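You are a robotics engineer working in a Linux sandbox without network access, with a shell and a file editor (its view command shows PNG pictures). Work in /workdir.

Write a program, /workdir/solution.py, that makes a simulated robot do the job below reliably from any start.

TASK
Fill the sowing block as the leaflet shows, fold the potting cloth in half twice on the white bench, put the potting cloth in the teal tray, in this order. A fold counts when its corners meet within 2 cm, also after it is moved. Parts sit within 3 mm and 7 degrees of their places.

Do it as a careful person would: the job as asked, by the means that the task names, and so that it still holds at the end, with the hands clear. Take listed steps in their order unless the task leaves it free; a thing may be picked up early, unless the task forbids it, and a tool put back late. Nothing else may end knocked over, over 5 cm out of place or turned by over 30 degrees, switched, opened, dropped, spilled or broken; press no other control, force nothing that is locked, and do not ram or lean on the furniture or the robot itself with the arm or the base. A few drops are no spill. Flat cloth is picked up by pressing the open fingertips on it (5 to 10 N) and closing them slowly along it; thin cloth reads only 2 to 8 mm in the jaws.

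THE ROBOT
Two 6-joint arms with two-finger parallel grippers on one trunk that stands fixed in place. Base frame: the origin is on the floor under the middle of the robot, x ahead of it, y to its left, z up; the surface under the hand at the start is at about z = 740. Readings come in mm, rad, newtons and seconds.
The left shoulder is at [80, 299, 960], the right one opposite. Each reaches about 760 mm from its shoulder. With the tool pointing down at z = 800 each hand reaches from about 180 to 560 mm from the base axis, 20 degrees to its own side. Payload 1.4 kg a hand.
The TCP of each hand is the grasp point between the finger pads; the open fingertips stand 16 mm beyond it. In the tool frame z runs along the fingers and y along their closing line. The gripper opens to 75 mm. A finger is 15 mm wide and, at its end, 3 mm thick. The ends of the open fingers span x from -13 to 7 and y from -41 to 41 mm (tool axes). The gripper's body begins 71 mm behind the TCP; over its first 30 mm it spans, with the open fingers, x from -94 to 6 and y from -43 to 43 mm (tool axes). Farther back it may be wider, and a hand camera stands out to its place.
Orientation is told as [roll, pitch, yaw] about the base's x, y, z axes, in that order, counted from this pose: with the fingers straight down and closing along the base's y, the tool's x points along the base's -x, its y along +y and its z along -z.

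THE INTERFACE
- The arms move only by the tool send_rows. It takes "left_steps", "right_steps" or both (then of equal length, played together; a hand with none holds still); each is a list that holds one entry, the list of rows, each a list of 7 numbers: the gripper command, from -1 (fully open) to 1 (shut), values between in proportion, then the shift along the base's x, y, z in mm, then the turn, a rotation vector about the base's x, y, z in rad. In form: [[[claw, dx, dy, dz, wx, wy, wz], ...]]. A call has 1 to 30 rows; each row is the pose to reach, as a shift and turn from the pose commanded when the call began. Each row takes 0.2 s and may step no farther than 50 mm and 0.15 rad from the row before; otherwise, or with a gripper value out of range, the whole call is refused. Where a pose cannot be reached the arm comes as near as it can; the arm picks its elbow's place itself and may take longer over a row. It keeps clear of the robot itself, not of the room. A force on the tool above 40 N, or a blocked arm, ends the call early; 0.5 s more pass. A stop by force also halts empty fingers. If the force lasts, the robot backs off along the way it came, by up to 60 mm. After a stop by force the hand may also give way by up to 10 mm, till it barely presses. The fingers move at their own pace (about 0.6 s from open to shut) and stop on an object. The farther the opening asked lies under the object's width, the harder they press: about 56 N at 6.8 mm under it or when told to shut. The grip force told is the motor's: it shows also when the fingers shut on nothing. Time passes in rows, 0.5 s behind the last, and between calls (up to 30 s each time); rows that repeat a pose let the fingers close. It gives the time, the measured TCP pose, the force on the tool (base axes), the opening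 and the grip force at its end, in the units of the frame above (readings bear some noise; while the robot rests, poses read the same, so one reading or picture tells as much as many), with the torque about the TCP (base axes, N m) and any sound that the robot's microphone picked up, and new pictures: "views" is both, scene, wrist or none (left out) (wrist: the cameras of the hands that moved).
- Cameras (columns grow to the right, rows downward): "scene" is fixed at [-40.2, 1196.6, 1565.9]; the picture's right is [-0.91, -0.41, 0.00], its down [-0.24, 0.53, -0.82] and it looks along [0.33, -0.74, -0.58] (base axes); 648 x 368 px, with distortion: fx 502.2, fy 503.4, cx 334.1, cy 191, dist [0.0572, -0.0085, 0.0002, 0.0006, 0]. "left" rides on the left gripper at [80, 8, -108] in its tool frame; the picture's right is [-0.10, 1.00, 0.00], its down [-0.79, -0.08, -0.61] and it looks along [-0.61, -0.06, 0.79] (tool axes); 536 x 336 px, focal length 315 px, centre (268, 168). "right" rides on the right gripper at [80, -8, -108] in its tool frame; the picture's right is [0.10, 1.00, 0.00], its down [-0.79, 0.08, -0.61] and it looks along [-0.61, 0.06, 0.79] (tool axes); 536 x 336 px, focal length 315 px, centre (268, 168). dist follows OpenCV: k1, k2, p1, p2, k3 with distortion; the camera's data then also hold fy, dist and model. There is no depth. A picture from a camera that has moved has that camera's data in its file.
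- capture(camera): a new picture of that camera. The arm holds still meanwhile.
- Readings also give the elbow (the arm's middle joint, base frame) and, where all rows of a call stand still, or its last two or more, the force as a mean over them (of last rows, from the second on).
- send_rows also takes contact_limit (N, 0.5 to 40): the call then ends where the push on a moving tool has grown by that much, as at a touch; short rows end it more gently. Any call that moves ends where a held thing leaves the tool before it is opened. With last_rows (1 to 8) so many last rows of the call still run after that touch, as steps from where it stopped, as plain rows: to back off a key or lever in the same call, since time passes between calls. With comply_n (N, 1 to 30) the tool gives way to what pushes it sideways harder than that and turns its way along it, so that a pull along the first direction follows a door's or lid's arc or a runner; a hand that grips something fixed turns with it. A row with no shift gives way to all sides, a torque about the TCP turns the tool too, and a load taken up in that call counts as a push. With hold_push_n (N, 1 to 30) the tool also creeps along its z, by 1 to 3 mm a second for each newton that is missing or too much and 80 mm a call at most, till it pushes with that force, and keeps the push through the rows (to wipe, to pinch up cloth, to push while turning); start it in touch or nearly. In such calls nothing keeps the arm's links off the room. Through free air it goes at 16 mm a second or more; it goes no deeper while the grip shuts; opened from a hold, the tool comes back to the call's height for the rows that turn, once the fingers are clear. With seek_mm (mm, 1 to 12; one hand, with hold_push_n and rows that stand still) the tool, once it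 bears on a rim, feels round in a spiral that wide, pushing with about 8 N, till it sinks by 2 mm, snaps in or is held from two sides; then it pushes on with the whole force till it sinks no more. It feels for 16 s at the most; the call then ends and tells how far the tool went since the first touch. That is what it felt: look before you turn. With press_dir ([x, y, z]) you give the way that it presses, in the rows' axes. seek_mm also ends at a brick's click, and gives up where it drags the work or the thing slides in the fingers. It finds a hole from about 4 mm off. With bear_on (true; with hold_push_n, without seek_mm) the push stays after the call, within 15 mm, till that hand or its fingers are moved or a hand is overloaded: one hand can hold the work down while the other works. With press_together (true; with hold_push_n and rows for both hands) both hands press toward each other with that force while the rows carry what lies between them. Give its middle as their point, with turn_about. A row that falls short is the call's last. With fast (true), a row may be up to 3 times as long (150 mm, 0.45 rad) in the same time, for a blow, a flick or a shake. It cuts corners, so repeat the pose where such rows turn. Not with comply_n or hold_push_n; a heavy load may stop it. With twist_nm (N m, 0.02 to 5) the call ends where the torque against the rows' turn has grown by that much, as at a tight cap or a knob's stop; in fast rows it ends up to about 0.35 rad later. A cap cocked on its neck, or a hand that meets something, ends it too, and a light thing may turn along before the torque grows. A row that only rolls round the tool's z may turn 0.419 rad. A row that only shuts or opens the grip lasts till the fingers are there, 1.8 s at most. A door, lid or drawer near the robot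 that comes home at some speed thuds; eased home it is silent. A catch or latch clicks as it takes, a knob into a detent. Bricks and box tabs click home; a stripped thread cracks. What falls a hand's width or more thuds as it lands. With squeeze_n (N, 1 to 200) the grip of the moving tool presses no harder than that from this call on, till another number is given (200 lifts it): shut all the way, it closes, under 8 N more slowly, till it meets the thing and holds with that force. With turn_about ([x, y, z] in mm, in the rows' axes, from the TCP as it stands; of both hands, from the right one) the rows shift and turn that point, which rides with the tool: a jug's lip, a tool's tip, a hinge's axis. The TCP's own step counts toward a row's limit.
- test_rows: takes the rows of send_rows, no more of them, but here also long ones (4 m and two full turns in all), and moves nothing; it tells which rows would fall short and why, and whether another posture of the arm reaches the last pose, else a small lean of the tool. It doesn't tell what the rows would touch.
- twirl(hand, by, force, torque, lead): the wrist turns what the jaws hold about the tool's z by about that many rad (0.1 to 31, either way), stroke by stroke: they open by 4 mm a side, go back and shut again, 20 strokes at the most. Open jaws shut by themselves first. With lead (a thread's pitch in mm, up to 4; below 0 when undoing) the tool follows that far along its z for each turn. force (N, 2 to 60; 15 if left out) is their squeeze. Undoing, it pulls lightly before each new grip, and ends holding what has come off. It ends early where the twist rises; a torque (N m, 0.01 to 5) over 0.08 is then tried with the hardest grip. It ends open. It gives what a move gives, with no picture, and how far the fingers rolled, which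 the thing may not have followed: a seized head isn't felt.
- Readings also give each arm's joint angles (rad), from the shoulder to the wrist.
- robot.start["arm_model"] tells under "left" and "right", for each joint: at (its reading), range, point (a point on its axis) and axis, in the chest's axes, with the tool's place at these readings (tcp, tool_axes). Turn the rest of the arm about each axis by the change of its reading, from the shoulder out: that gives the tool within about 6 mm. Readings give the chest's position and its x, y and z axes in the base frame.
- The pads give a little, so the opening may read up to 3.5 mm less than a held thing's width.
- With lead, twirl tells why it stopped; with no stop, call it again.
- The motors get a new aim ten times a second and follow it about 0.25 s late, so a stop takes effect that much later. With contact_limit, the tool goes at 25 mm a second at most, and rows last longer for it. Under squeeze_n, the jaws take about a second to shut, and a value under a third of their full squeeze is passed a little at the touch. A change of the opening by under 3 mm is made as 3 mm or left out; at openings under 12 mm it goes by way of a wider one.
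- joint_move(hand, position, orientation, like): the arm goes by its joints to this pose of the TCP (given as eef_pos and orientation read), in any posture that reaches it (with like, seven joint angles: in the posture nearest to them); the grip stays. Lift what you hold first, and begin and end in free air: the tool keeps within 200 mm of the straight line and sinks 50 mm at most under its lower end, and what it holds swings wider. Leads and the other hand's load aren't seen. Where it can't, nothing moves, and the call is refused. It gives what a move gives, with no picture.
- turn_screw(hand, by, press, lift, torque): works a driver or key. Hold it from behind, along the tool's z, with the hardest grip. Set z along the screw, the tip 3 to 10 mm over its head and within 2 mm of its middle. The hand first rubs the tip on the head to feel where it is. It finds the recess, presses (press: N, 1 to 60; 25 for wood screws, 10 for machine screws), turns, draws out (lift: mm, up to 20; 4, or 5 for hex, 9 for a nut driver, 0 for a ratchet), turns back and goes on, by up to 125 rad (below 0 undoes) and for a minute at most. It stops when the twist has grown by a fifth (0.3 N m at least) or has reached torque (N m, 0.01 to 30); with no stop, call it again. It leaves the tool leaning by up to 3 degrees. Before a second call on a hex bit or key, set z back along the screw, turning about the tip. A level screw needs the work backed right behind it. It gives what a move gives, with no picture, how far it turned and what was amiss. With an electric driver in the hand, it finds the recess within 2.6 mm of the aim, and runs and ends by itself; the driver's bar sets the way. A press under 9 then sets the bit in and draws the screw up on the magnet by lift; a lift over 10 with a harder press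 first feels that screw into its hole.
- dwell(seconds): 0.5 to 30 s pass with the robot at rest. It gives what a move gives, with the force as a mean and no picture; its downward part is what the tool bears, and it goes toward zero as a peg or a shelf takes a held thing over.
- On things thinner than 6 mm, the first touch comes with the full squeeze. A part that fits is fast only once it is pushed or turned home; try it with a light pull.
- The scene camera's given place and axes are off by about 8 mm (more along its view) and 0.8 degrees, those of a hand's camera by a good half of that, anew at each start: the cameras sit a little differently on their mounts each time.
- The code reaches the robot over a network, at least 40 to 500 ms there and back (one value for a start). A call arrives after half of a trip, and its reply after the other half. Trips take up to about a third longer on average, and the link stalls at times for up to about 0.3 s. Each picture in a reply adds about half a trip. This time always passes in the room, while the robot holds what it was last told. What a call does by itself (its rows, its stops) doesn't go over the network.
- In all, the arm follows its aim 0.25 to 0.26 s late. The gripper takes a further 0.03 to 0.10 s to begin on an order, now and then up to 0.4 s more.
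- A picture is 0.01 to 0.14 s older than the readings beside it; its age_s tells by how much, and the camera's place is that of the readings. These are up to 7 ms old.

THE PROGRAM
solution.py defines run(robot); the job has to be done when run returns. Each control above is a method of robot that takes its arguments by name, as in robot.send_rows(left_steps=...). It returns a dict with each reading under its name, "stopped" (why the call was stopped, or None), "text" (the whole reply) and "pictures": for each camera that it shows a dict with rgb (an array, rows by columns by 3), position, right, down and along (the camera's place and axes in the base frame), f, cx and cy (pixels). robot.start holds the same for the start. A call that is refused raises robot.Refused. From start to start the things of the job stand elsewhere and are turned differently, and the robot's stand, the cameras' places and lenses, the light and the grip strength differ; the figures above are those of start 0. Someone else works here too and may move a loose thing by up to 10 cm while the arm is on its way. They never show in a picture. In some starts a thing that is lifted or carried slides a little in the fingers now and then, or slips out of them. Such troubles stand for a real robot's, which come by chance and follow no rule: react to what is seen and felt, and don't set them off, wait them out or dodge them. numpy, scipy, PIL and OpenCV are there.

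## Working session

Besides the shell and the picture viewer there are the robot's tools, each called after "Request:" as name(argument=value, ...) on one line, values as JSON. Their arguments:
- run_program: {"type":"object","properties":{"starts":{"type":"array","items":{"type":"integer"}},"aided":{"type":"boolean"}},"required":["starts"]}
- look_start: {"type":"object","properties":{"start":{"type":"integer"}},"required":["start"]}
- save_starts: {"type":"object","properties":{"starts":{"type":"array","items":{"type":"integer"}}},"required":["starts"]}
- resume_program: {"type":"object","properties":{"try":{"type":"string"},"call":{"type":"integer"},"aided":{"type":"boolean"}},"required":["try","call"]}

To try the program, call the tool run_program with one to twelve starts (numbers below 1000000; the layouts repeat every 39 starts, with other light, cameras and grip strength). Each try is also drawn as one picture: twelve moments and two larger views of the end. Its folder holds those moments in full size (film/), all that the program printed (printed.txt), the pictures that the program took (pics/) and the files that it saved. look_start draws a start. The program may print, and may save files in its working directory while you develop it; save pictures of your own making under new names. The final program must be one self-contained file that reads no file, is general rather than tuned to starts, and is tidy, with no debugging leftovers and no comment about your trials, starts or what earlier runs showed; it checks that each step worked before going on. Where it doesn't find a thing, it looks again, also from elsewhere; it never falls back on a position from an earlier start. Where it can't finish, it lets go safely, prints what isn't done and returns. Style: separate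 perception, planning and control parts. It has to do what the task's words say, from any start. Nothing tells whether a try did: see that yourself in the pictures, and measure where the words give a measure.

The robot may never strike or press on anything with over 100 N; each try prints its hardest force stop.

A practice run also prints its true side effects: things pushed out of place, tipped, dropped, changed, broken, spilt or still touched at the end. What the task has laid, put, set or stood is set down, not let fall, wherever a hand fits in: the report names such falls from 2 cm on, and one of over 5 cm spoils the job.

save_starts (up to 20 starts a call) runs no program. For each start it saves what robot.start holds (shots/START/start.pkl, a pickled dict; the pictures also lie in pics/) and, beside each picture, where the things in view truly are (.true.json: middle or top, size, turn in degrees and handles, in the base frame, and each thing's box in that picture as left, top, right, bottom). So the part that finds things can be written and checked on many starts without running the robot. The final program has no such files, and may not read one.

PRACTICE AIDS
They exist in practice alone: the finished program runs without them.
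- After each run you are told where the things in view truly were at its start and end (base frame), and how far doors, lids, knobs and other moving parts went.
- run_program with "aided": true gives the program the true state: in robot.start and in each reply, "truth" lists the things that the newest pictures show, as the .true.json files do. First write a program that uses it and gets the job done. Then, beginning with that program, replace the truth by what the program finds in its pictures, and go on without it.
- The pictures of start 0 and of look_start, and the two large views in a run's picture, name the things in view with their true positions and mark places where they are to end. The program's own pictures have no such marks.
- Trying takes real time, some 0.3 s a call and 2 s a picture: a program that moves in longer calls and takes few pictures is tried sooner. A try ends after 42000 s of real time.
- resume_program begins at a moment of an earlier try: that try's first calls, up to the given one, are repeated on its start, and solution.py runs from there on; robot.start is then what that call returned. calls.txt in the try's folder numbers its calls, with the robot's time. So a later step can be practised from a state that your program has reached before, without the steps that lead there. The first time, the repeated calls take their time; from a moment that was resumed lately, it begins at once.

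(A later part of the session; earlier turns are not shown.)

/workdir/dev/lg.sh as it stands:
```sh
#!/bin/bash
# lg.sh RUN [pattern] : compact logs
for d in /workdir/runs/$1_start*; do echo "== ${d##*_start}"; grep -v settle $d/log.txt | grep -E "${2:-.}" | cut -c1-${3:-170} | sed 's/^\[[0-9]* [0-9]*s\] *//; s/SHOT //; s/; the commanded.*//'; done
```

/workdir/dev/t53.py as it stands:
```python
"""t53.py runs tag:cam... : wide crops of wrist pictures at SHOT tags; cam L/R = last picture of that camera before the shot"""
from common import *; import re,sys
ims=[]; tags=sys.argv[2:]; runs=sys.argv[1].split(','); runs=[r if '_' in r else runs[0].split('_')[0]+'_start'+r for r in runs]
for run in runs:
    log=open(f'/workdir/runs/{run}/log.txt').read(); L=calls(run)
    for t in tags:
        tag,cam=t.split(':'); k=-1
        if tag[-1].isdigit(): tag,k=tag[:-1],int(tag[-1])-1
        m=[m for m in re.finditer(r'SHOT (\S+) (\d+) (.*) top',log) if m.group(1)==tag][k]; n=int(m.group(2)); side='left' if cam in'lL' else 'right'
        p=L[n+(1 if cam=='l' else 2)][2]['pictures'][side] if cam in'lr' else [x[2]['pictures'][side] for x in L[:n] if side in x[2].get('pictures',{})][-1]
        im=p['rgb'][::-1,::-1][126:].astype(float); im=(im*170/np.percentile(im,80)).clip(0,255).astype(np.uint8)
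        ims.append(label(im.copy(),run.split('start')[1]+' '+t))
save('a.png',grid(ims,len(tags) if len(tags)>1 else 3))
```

Request:
run_program(starts=[16,55,94,133,172,211,250], aided=true)

```text
start 16: the program ran to its end; ended at 312 s after 200 calls; force stops 0; side effects: none; picture: runs/051_start16/film.png
truly, at the start (base frame, mm): sowing block middle [499.0, 247.0, 754.0], turned -96.0 degrees; red seed tube middle [197.0, 170.0, 769.0], turned -68.0 degrees; yellow seed tube middle [308.0, 392.0, 769.0], turned 50.0 degrees; blue seed tube middle [356.0, 390.0, 769.0], turned -172.0 degrees; green seed tube middle [210.0, 452.0, 769.0], turned -107.0 degrees; purple seed tube middle [184.0, 294.0, 769.0], turned -54.0 degrees; soil tamper middle [307.0, 143.0, 775.0], turned 129.0 degrees; dust blower middle [359.0, 301.0, 782.0], turned -43.0 degrees; leaf brush middle [221.0, 356.0, 781.0], turned 102.0 degrees; dropper bottle middle [277.0, 293.0, 780.0], turned -9.0 degrees; seedling dibber middle [312.0, 219.0, 784.0], turned -116.0 degrees; potting cloth middle [379.0, -95.0, 741.0], its own corners [[187.0, 54.0, 742.0], [221.0, -268.0, 741.0], [562.0, -238.0, 741.0], [528.0, 84.0, 741.0]], 100% lying open; white bench top [498.0, -50.0, 740.0], turned -90.0 degrees; teal tray top [497.0, -458.0, 744.0], turned -101.0 degrees
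truly, at the end (base frame, mm): sowing block middle [499.0, 247.0, 754.0], turned -96.0 degrees; red seed tube middle [197.0, 170.0, 769.0], turned -68.0 degrees; yellow seed tube middle [308.0, 392.0, 769.0], turned 50.0 degrees; blue seed tube middle [356.0, 390.0, 769.0], turned -172.0 degrees; green seed tube middle [210.0, 452.0, 769.0], turned -107.0 degrees; purple seed tube middle [184.0, 294.0, 769.0], turned -54.0 degrees; soil tamper middle [307.0, 143.0, 775.0], turned 129.0 degrees; dust blower middle [359.0, 301.0, 782.0], turned -43.0 degrees; leaf brush middle [221.0, 356.0, 781.0], turned 102.0 degrees; dropper bottle middle [277.0, 293.0, 780.0], turned -9.0 degrees; seedling dibber middle [312.0, 219.0, 784.0], turned -116.0 degrees; potting cloth middle [461.0, -62.0, 746.0], its own corners [[566.0, -131.0, 741.0], [386.0, -39.0, 759.0], [399.0, -49.0, 758.0], [558.0, -128.0, 743.0]], 25% lying open; white bench top [498.0, -50.0, 740.0], turned -90.0 degrees; teal tray top [497.0, -458.0, 744.0], turned -101.0 degrees; sowing leaflet middle [720.0, 210.0, 873.0], turned -87.0 degrees

start 55: the program ran to its end; ended at 371 s after 228 calls; force stops 2, the hardest at 46 N; side effects: none; picture: runs/051_start55/film.png
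truly, at the start (base frame, mm): sowing block middle [499.0, 247.0, 754.0], turned -96.0 degrees; red seed tube middle [197.0, 170.0, 769.0], turned -68.0 degrees; yellow seed tube middle [308.0, 392.0, 769.0], turned 50.0 degrees; blue seed tube middle [356.0, 390.0, 769.0], turned -172.0 degrees; green seed tube middle [210.0, 452.0, 769.0], turned -107.0 degrees; purple seed tube middle [184.0, 294.0, 769.0], turned -54.0 degrees; soil tamper middle [307.0, 143.0, 775.0], turned 129.0 degrees; dust blower middle [359.0, 301.0, 782.0], turned -43.0 degrees; leaf brush middle [221.0, 356.0, 781.0], turned 102.0 degrees; dropper bottle middle [277.0, 293.0, 780.0], turned -9.0 degrees; seedling dibber middle [312.0, 219.0, 784.0], turned -116.0 degrees; potting cloth middle [379.0, -95.0, 741.0], its own corners [[187.0, 54.0, 742.0], [221.0, -268.0, 741.0], [562.0, -238.0, 741.0], [528.0, 84.0, 741.0]], 100% lying open; white bench top [498.0, -50.0, 740.0], turned -90.0 degrees; sowing leaflet middle [720.0, 210.0, 873.0], turned -87.0 degrees
truly, at the end (base frame, mm): sowing block middle [499.0, 247.0, 754.0], turned -96.0 degrees; red seed tube middle [197.0, 170.0, 769.0], turned -68.0 degrees; yellow seed tube middle [308.0, 392.0, 769.0], turned 50.0 degrees; blue seed tube middle [356.0, 390.0, 769.0], turned -172.0 degrees; green seed tube middle [210.0, 452.0, 769.0], turned -107.0 degrees; purple seed tube middle [184.0, 294.0, 769.0], turned -54.0 degrees; soil tamper middle [307.0, 143.0, 775.0], turned 129.0 degrees; dust blower middle [359.0, 301.0, 782.0], turned -43.0 degrees; leaf brush middle [221.0, 356.0, 781.0], turned 102.0 degrees; dropper bottle middle [277.0, 293.0, 780.0], turned -9.0 degrees; seedling dibber middle [312.0, 219.0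, 784.0], turned -116.0 degrees; potting cloth middle [449.0, -135.0, 751.0], its own corners [[516.0, -192.0, 741.0], [409.0, -149.0, 757.0], [422.0, -149.0, 750.0], [507.0, -192.0, 743.0]], 22% lying open; white bench top [498.0, -50.0, 740.0], turned -90.0 degrees; teal tray top [497.0, -458.0, 744.0], turned -101.0 degrees; teal tray middle [497.0, -458.0, 752.0], turned -101.0 degrees; black point tile middle [201.0, 856.0, 766.0], turned -90.0 degrees

start 94: the program ran to its end; ended at 340 s after 221 calls; force stops 0; side effects: none; picture: runs/051_start94/film.png
truly, at the start (base frame, mm): sowing block middle [499.0, 247.0, 754.0], turned -96.0 degrees; red seed tube middle [197.0, 170.0, 769.0], turned -68.0 degrees; yellow seed tube middle [308.0, 392.0, 769.0], turned 50.0 degrees; blue seed tube middle [356.0, 390.0, 769.0], turned -172.0 degrees; green seed tube middle [210.0, 452.0, 769.0], turned -107.0 degrees; purple seed tube middle [184.0, 294.0, 769.0], turned -54.0 degrees; soil tamper middle [307.0, 143.0, 775.0], turned 129.0 degrees; dust blower middle [359.0, 301.0, 782.0], turned -43.0 degrees; leaf brush middle [221.0, 356.0, 781.0], turned 102.0 degrees; dropper bottle middle [277.0, 293.0, 780.0], turned -9.0 degrees; seedling dibber middle [312.0, 219.0, 784.0], turned -116.0 degrees; potting cloth middle [379.0, -95.0, 741.0], its own corners [[187.0, 54.0, 742.0], [221.0, -268.0, 741.0], [562.0, -238.0, 741.0], [528.0, 84.0, 741.0]], 100% lying open; white bench top [498.0, -50.0, 740.0], turned -90.0 degrees
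truly, at the end (base frame, mm): sowing block middle [499.0, 247.0, 754.0], turned -96.0 degrees; red seed tube middle [197.0, 170.0, 769.0], turned -68.0 degrees; yellow seed tube middle [308.0, 392.0, 769.0], turned 50.0 degrees; green seed tube middle [210.0, 452.0, 769.0], turned -107.0 degrees; purple seed tube middle [184.0, 294.0, 769.0], turned -54.0 degrees; soil tamper middle [307.0, 143.0, 775.0], turned 129.0 degrees; dust blower middle [359.0, 301.0, 782.0], turned -43.0 degrees; leaf brush middle [221.0, 356.0, 781.0], turned 102.0 degrees; dropper bottle middle [277.0, 293.0, 780.0], turned -9.0 degrees; seedling dibber middle [312.0, 219.0, 784.0], turned -116.0 degrees; potting cloth middle [439.0, -83.0, 749.0], its own corners [[539.0, -162.0, 741.0], [378.0, -27.0, 765.0], [386.0, -32.0, 764.0], [527.0, -160.0, 743.0]], 24% lying open; white bench top [498.0, -50.0, 740.0], turned -90.0 degrees; teal tray top [497.0, -458.0, 744.0], turned -101.0 degrees; sowing leaflet middle [720.0, 210.0, 873.0], turned -87.0 degrees

start 133: the program ran to its end; ended at 353 s after 166 calls; force stops 0; side effects: none; picture: runs/051_start133/film.png
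truly, at the start (base frame, mm): sowing block middle [499.0, 247.0, 754.0], turned -96.0 degrees; red seed tube middle [197.0, 170.0, 769.0], turned -68.0 degrees; yellow seed tube middle [308.0, 392.0, 769.0], turned 50.0 degrees; blue seed tube middle [356.0, 390.0, 769.0], turned -172.0 degrees; green seed tube middle [210.0, 452.0, 769.0], turned -107.0 degrees; purple seed tube middle [184.0, 294.0, 769.0], turned -54.0 degrees; soil tamper middle [307.0, 143.0, 775.0], turned 129.0 degrees; dust blower middle [359.0, 301.0, 782.0], turned -43.0 degrees; leaf brush middle [221.0, 356.0, 781.0], turned 102.0 degrees; dropper bottle middle [277.0, 293.0, 780.0], turned -9.0 degrees; seedling dibber middle [312.0, 219.0, 784.0], turned -116.0 degrees; potting cloth middle [379.0, -95.0, 741.0], its own corners [[187.0, 54.0, 742.0], [221.0, -268.0, 741.0], [562.0, -238.0, 741.0], [528.0, 84.0, 741.0]], 100% lying open; white bench top [498.0, -50.0, 740.0], turned -90.0 degrees; teal tray top [497.0, -458.0, 744.0], turned -101.0 degrees
truly, at the end (base frame, mm): sowing block middle [499.0, 247.0, 754.0], turned -96.0 degrees; red seed tube middle [197.0, 170.0, 769.0], turned -68.0 degrees; yellow seed tube middle [308.0, 392.0, 769.0], turned 50.0 degrees; blue seed tube middle [356.0, 390.0, 769.0], turned -172.0 degrees; green seed tube middle [210.0, 452.0, 769.0], turned -107.0 degrees; purple seed tube middle [184.0, 294.0, 769.0], turned -54.0 degrees; soil tamper middle [307.0, 143.0, 775.0], turned 129.0 degrees; dust blower middle [359.0, 301.0, 782.0], turned -43.0 degrees; leaf brush middle [221.0, 356.0, 781.0], turned 102.0 degrees; dropper bottle middle [277.0, 293.0, 780.0], turned -9.0 degrees; seedling dibber middle [312.0, 219.0, 784.0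], turned -116.0 degrees; potting cloth middle [503.0, -98.0, 742.0], its own corners [[683.0, -150.0, 741.0], [363.0, -200.0, 741.0], [355.0, -199.0, 741.0], [674.0, -150.0, 743.0]], 52% lying open; white bench top [498.0, -50.0, 740.0], turned -90.0 degrees; teal tray top [497.0, -458.0, 744.0], turned -101.0 degrees; teal tray middle [497.0, -458.0, 752.0], turned -101.0 degrees; sowing leaflet middle [720.0, 210.0, 873.0], turned -87.0 degrees

start 172: the program ran to its end; ended at 372 s after 201 calls; force stops 0; side effects: none; picture: runs/051_start172/film.png
truly, at the start (base frame, mm): sowing block middle [499.0, 247.0, 754.0], turned -96.0 degrees; red seed tube middle [197.0, 170.0, 769.0], turned -68.0 degrees; yellow seed tube middle [308.0, 392.0, 769.0], turned 50.0 degrees; blue seed tube middle [356.0, 390.0, 769.0], turned -172.0 degrees; green seed tube middle [210.0, 452.0, 769.0], turned -107.0 degrees; purple seed tube middle [184.0, 294.0, 769.0], turned -54.0 degrees; soil tamper middle [307.0, 143.0, 775.0], turned 129.0 degrees; dust blower middle [359.0, 301.0, 782.0], turned -43.0 degrees; leaf brush middle [221.0, 356.0, 781.0], turned 102.0 degrees; dropper bottle middle [277.0, 293.0, 780.0], turned -9.0 degrees; seedling dibber middle [312.0, 219.0, 784.0], turned -116.0 degrees; potting cloth middle [379.0, -95.0, 741.0], its own corners [[187.0, 54.0, 742.0], [221.0, -268.0, 741.0], [562.0, -238.0, 741.0], [528.0, 84.0, 741.0]], 100% lying open; white bench top [498.0, -50.0, 740.0], turned -90.0 degrees; sowing leaflet middle [720.0, 210.0, 873.0], turned -87.0 degrees
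truly, at the end (base frame, mm): sowing block middle [499.0, 247.0, 754.0], turned -96.0 degrees; red seed tube middle [197.0, 170.0, 769.0], turned -68.0 degrees; yellow seed tube middle [308.0, 392.0, 769.0], turned 50.0 degrees; blue seed tube middle [356.0, 390.0, 769.0], turned -172.0 degrees; green seed tube middle [210.0, 452.0, 769.0], turned -107.0 degrees; purple seed tube middle [184.0, 294.0, 769.0], turned -54.0 degrees; soil tamper middle [307.0, 143.0, 775.0], turned 129.0 degrees; dust blower middle [359.0, 301.0, 782.0], turned -43.0 degrees; leaf brush middle [221.0, 356.0, 781.0], turned 102.0 degrees; dropper bottle middle [277.0, 293.0, 780.0], turned -9.0 degrees; seedling dibber middle [312.0, 219.0, 784.0], turned -116.0 degrees; potting cloth middle [502.0, -99.0, 747.0], its own corners [[580.0, -174.0, 741.0], [447.0, -60.0, 759.0], [570.0, -181.0, 756.0], [574.0, -171.0, 743.0]], 25% lying open; white bench top [498.0, -50.0, 740.0], turned -90.0 degrees; teal tray top [497.0, -458.0, 744.0], turned -101.0 degrees

start 211: the program ran to its end; ended at 243 s after 147 calls; force stops 0; side effects: none; picture: runs/051_start211/film.png
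truly, at the start (base frame, mm): sowing block middle [499.0, 247.0, 754.0], turned -96.0 degrees; red seed tube middle [197.0, 170.0, 769.0], turned -68.0 degrees; yellow seed tube middle [308.0, 392.0, 769.0], turned 50.0 degrees; blue seed tube middle [356.0, 390.0, 769.0], turned -172.0 degrees; green seed tube middle [210.0, 452.0, 769.0], turned -107.0 degrees; purple seed tube middle [184.0, 294.0, 769.0], turned -54.0 degrees; soil tamper middle [307.0, 143.0, 775.0], turned 129.0 degrees; dust blower middle [359.0, 301.0, 782.0], turned -43.0 degrees; leaf brush middle [221.0, 356.0, 781.0], turned 102.0 degrees; dropper bottle middle [277.0, 293.0, 780.0], turned -9.0 degrees; seedling dibber middle [312.0, 219.0, 784.0], turned -116.0 degrees; potting cloth middle [379.0, -95.0, 741.0], its own corners [[187.0, 54.0, 742.0], [221.0, -268.0, 741.0], [562.0, -238.0, 741.0], [528.0, 84.0, 741.0]], 100% lying open; white bench top [498.0, -50.0, 740.0], turned -90.0 degrees
truly, at the end (base frame, mm): sowing block middle [499.0, 247.0, 754.0], turned -96.0 degrees; red seed tube middle [197.0, 170.0, 769.0], turned -68.0 degrees; yellow seed tube middle [308.0, 392.0, 769.0], turned 50.0 degrees; blue seed tube middle [356.0, 390.0, 769.0], turned -172.0 degrees; green seed tube middle [210.0, 452.0, 769.0], turned -107.0 degrees; purple seed tube middle [184.0, 294.0, 769.0], turned -54.0 degrees; soil tamper middle [307.0, 143.0, 775.0], turned 129.0 degrees; dust blower middle [359.0, 301.0, 782.0], turned -43.0 degrees; leaf brush middle [221.0, 356.0, 781.0], turned 102.0 degrees; dropper bottle middle [277.0, 293.0, 780.0], turned -9.0 degrees; seedling dibber middle [312.0, 219.0, 784.0], turned -116.0 degrees; potting cloth middle [516.0, -110.0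, 742.0], its own corners [[691.0, -175.0, 741.0], [370.0, -205.0, 741.0], [363.0, -204.0, 742.0], [682.0, -173.0, 743.0]], 53% lying open; white bench top [498.0, -50.0, 740.0], turned -90.0 degrees; teal tray top [497.0, -458.0, 744.0], turned -101.0 degrees; teal tray middle [497.0, -458.0, 752.0], turned -101.0 degrees; sowing leaflet middle [720.0, 210.0, 873.0], turned -87.0 degrees

start 250: the program ran to its end; ended at 317 s after 202 calls; force stops 0; side effects: none; picture: runs/051_start250/film.png
truly, at the start (base frame, mm): sowing block middle [499.0, 247.0, 754.0], turned -96.0 degrees; red seed tube middle [197.0, 170.0, 769.0], turned -68.0 degrees; yellow seed tube middle [308.0, 392.0, 769.0], turned 50.0 degrees; blue seed tube middle [356.0, 390.0, 769.0], turned -172.0 degrees; green seed tube middle [210.0, 452.0, 769.0], turned -107.0 degrees; purple seed tube middle [184.0, 294.0, 769.0], turned -54.0 degrees; soil tamper middle [307.0, 143.0, 775.0], turned 129.0 degrees; dust blower middle [359.0, 301.0, 782.0], turned -43.0 degrees; leaf brush middle [221.0, 356.0, 781.0], turned 102.0 degrees; dropper bottle middle [277.0, 293.0, 780.0], turned -9.0 degrees; seedling dibber middle [312.0, 219.0, 784.0], turned -116.0 degrees; potting cloth middle [379.0, -95.0, 741.0], its own corners [[187.0, 54.0, 742.0], [221.0, -268.0, 741.0], [562.0, -238.0, 741.0], [528.0, 84.0, 741.0]], 100% lying open; white bench top [498.0, -50.0, 740.0], turned -90.0 degrees; sowing leaflet middle [720.0, 210.0, 873.0], turned -87.0 degrees
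truly, at the end (base frame, mm): sowing block middle [499.0, 247.0, 754.0], turned -96.0 degrees; red seed tube middle [197.0, 170.0, 769.0], turned -68.0 degrees; yellow seed tube middle [308.0, 392.0, 769.0], turned 50.0 degrees; blue seed tube middle [356.0, 390.0, 769.0], turned -172.0 degrees; green seed tube middle [210.0, 452.0, 769.0], turned -107.0 degrees; purple seed tube middle [184.0, 294.0, 769.0], turned -54.0 degrees; soil tamper middle [307.0, 143.0, 775.0], turned 129.0 degrees; dust blower middle [359.0, 301.0, 782.0], turned -43.0 degrees; leaf brush middle [221.0, 356.0, 781.0], turned 102.0 degrees; dropper bottle middle [277.0, 293.0, 780.0], turned -9.0 degrees; seedling dibber middle [312.0, 219.0, 784.0], turned -116.0 degrees; potting cloth middle [554.0, -190.0, 748.0], its own corners [[602.0, -286.0, 741.0], [591.0, -314.0, 741.0], [553.0, -116.0, 746.0], [595.0, -280.0, 743.0]], 28% lying open; white bench top [498.0, -50.0, 740.0], turned -90.0 degrees; teal tray top [497.0, -458.0, 744.0], turned -101.0 degrees; teal tray middle [497.0, -458.0, 752.0], turned -101.0 degrees; potted blunt-leaved haworthia middle [778.0, -390.0, 778.0], turned -95.0 degrees
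```

```bash
cd /workdir; dev/lg.sh 051 'RESULT (flat|under|hang|FAIL)|STOP' 140; python3 dev/t53.py 051_start16,55,94,172,250 beak:r under:r over:r gripped:r
```

```text
== 133
STOP stopped in row 3 (left hand): the held thing left the tool
RESULT flat 6,0,0 -2,1,1 lifted 0.0 6,-1,0 -2,1,0
== 16
RESULT flat 7,0,0 0,0,2 lifted 4.6 -22,76,0 -25,81,2
RESULT under 7,96,0 12,93,2 over 19,136,0 25,137,3 grip 0.0 7,8,0 4,4,4
RESULT hang 4.6 0.0 -105,-2,182 -78,51,164 far 208,54,0 199,58,2
== 172
RESULT flat 1,3,0 -2,2,2 lifted 2.7 -26,66,0 -29,68,1
RESULT under 7,69,2 9,71,3 over 13,77,0 17,86,5 grip 1.5 14,15,-6 7,0,-4
RESULT hang 2.7 0.8 -75,47,156 5,0,-6 far 194,43,0 188,46,2
== 211
RESULT flat 6,1,0 -1,2,1 lifted 0.0 5,3,0 -1,4,1
== 250
RESULT flat 3,4,0 0,0,2 lifted 1.8 -21,42,0 -4,83,6
RESULT under -2,51,0 27,88,7 over 8,78,0 46,107,6 grip 1.6 7,27,-24 10,3,9
RESULT hang 1.8 1.6 29,35,16 -84,-33,144 far 177,17,0 168,20,2
== 55
RESULT flat 2,5,0 -1,2,2 lifted 2.5 -14,113,0 -17,114,4
STOP ['right(row 4: the arm would meet the other arm; short by 6.0 mm and 0.0 rad)']
STOP stopped in row 1 (right hand): the force on the tool passed its limit at 46 N (the readings are from after the stop) (hand o
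RESULT under 14,127,0 22,125,7 over 81,165,11 73,165,16 grip 2.0 -2,2,14 -2,2,0
RESULT hang 2.5 2.0 -5,0,16 -5,0,0 far 154,-2,0 144,-1,2
STOP stopped in row 5 (right hand): the force on the tool passed its limit at 40 N (the readings are from after the stop) (hand o
== 94
RESULT flat 0,1,0 -3,0,2 lifted 3.2 -25,90,0 -24,94,6
RESULT under 14,112,0 28,106,6 over 48,154,0 52,150,5 grip 0.0 7,3,0 8,46,-41
RESULT hang 3.2 0.0 -84,53,165 -87,62,136 far 187,26,0 175,28,2
```

View /workdir/view/a.png

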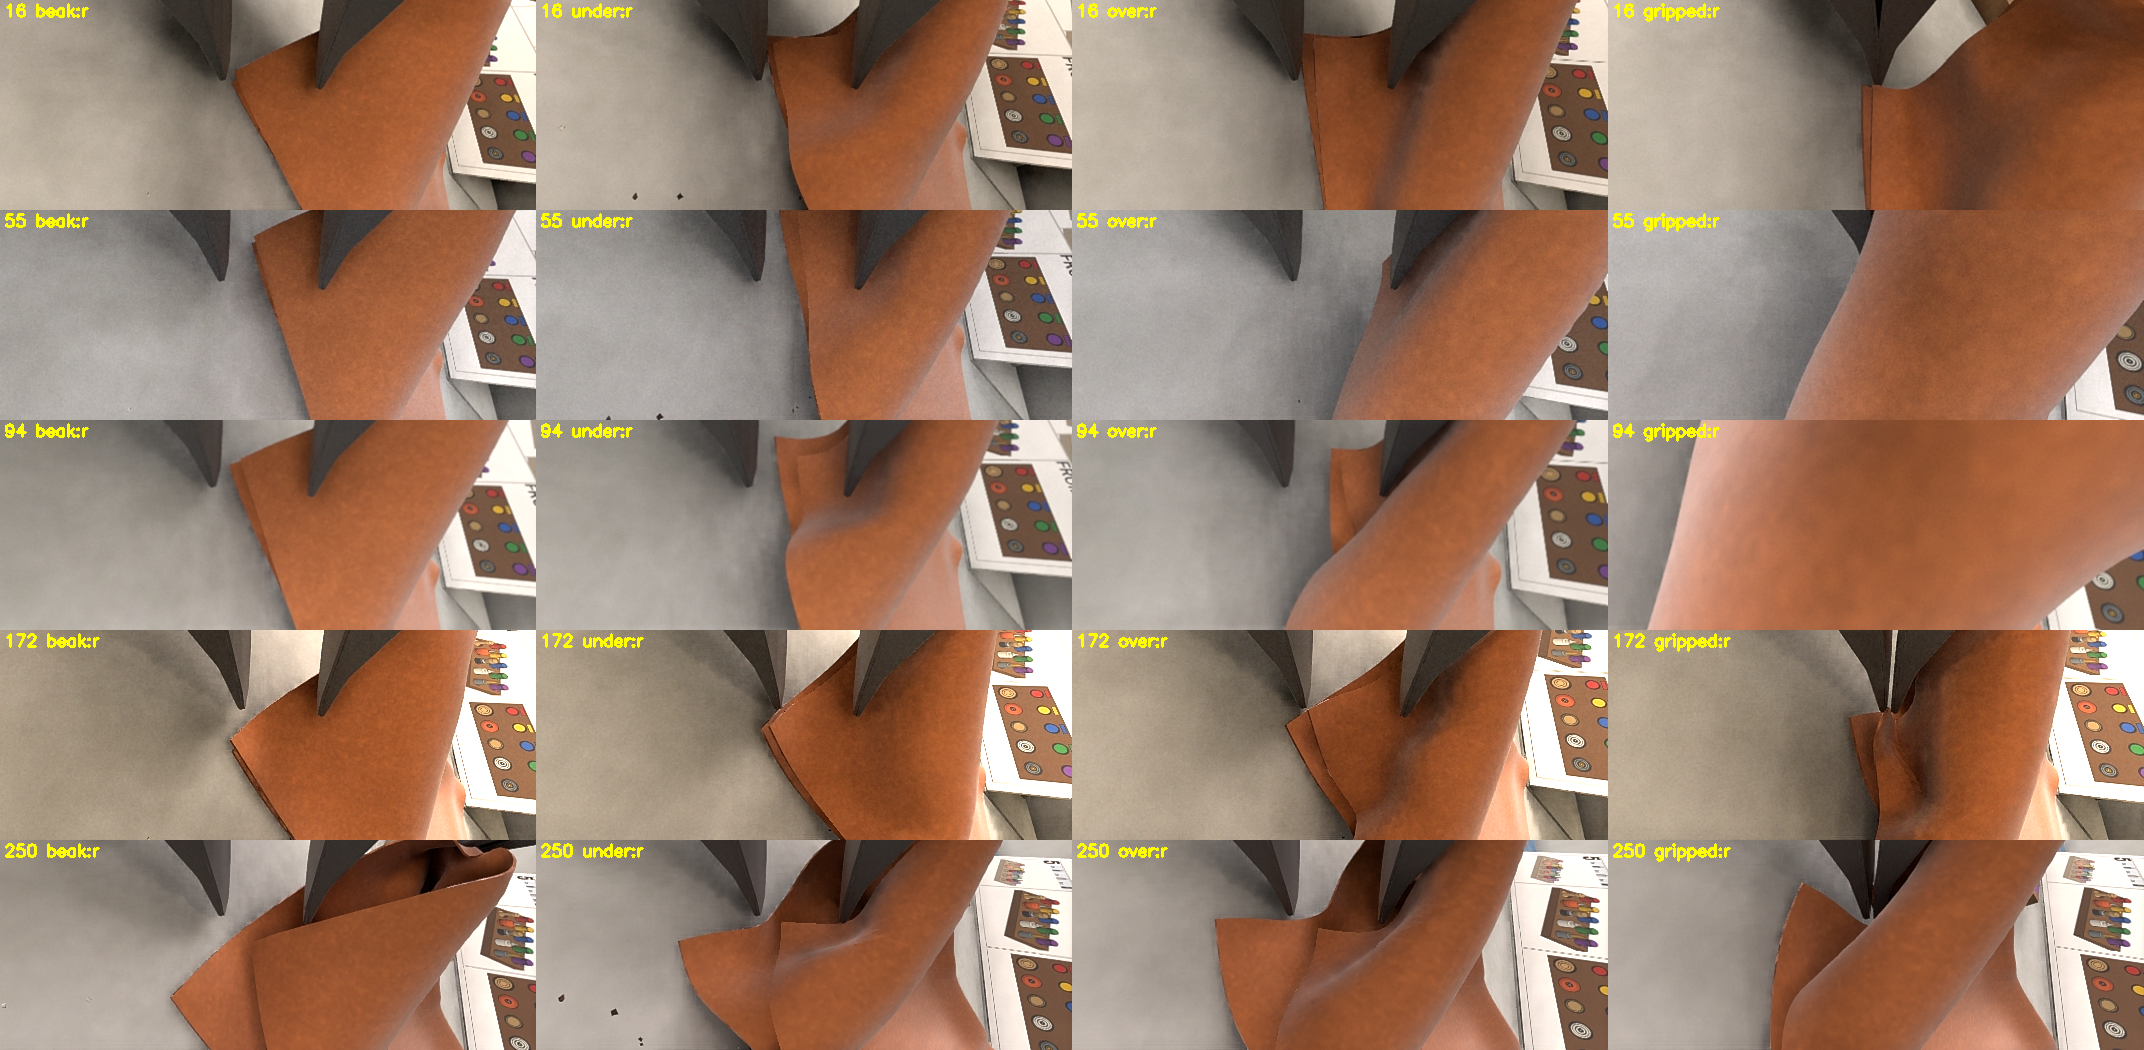

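```bash
cd /workdir; cat dev/t55.py; python3 dev/t55.py 051 16,55,94,172 pinched,hang,laid,fold; dev/lg.sh 051 'SHOT (pinched|hang)' 120
```

```text
"""t55.py RUN starts tags : zoomed scene crops at SHOT tags (tagN = Nth)"""
from common import *; import re,sys
ims=[]
for st in sys.argv[2].split(','):
    run=f'{sys.argv[1]}_start{st}'; log=open(f'/workdir/runs/{run}/log.txt').read(); L=calls(run)
    for tag in sys.argv[3:]:
        k=-1; t=tag
        if tag[-1].isdigit(): t,k=tag[:-1],int(tag[-1])-1
        ms=[m for m in re.finditer(r'SHOT (\S+) (\d+) (.*) top',log) if m.group(1)==t]
        if not ms or k>=len(ms): ims.append(np.zeros((5,5,3),np.uint8)); continue
        n=int(ms[k].group(2)); r=L[n][2]; p=r['pictures']['scene']; T=[x for x in r['truth'] if x['name']=='potting cloth']
        c=np.array(T[0]['centre'] if T else [400,-100,760])-p['position']; u=p['cx']+p['f']*(c@p['right'])/(c@p['along']); v=p['cy']+p['f']*(c@p['down'])/(c@p['along'])
        im=cv2.getRectSubPix(p['rgb'],(110,90),(float(u),float(v))); ims.append(label(up(im,3),st+' '+tag))
save('a.png',grid(ims,len(sys.argv)-3))
== 133
pinched 58 202,57,2 237,-265,1 537,-239,1 499,82,1 top 30 g 2.0 2.0
hang 64 519,98,37 519,-226,39 528,-230,38 545,87,47 top 208 g 2.0 2.0
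pinched 164 683,-150,1 363,-200,1 355,-199,1 674,-150,3 top 18 g 0.0 0.0
== 16
pinched 56 205,56,2 237,-266,1 539,-241,1 500,81,1 top 33 g 1.9 1.9
hang 62 512,93,36 517,-231,39 523,-234,39 543,84,45 top 209 g 1.9 1.9
pinched 139 645,-155,1 335,-133,1 332,-128,3 638,-150,3 top 117 g 4.6 0.0
hang 170 566,-131,1 328,-48,1 277,-85,1 557,-128,3 top 133 g 4.6 0.0
== 172
pinched 57 205,56,2 239,-266,1 539,-239,1 500,82,1 top 31 g 1.9 2.3
hang 63 527,97,36 518,-226,38 525,-229,37 549,88,47 top 207 g 1.9 2.3
pinched 141 657,-154,1 339,-150,1 336,-148,2 651,-152,3 top 94 g 2.7 0.0
hang 171 560,-142,1 287,-95,8 320,-203,157 554,-140,3 top 157 g 2.7 0.8
== 211
pinched 58 205,57,2 238,-265,1 539,-240,1 502,81,1 top 30 g 2.1 2.2
hang 64 522,99,36 517,-224,34 520,-228,34 545,88,45 top 205 g 2.1 2.2
pinched 145 691,-175,1 370,-205,1 363,-204,2 682,-173,3 top 18 g 0.0 0.0
== 250
pinched 58 204,56,2 239,-266,1 539,-239,1 499,82,1 top 32 g 2.3 2.1
hang 64 517,97,38 516,-227,40 527,-230,40 537,89,47 top 209 g 2.3 2.1
pinched 142 669,-166,1 345,-172,1 356,-129,7 661,-162,3 top 110 g 1.8 0.0
hang 172 544,-171,1 288,-215,122 343,-60,40 535,-169,3 top 161 g 1.8 1.6
== 55
pinched 56 206,59,2 237,-264,1 537,-240,1 502,82,1 top 32 g 2.0 2.0
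hang 62 528,99,40 521,-224,40 526,-228,40 550,89,50 top 209 g 2.0 2.0
pinched 139 635,-157,1 339,-93,1 336,-92,5 628,-155,3 top 125 g 2.5 0.0
hang 169 517,-191,1 312,-147,132 310,-152,147 507,-191,3 top 229 g 2.5 2.0
== 94
pinched 56 206,57,2 240,-265,1 539,-239,1 501,83,1 top 32 g 1.9 2.2
hang 62 506,100,39 521,-223,36 526,-225,37 540,91,49 top 208 g 1.9 2.2
pinched 160 624,-165,1 325,-103,1 326,-99,7 619,-160,3 top 121 g 3.2 0.0
hang 191 539,-162,1 282,-62,1 266,-66,27 527,-160,3 top 143 g 3.2 0.0
```

View /workdir/view/a.png

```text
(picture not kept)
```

```bash
cd /workdir; python3 dev/t55.py 051 16,55,94,172 pinched hang laid fold; cp view/a.png view/b.png; python3 dev/t53.py 051_start16,55,94,172 pinched:l pinched:r hang:l
```

```text
(no output)
```

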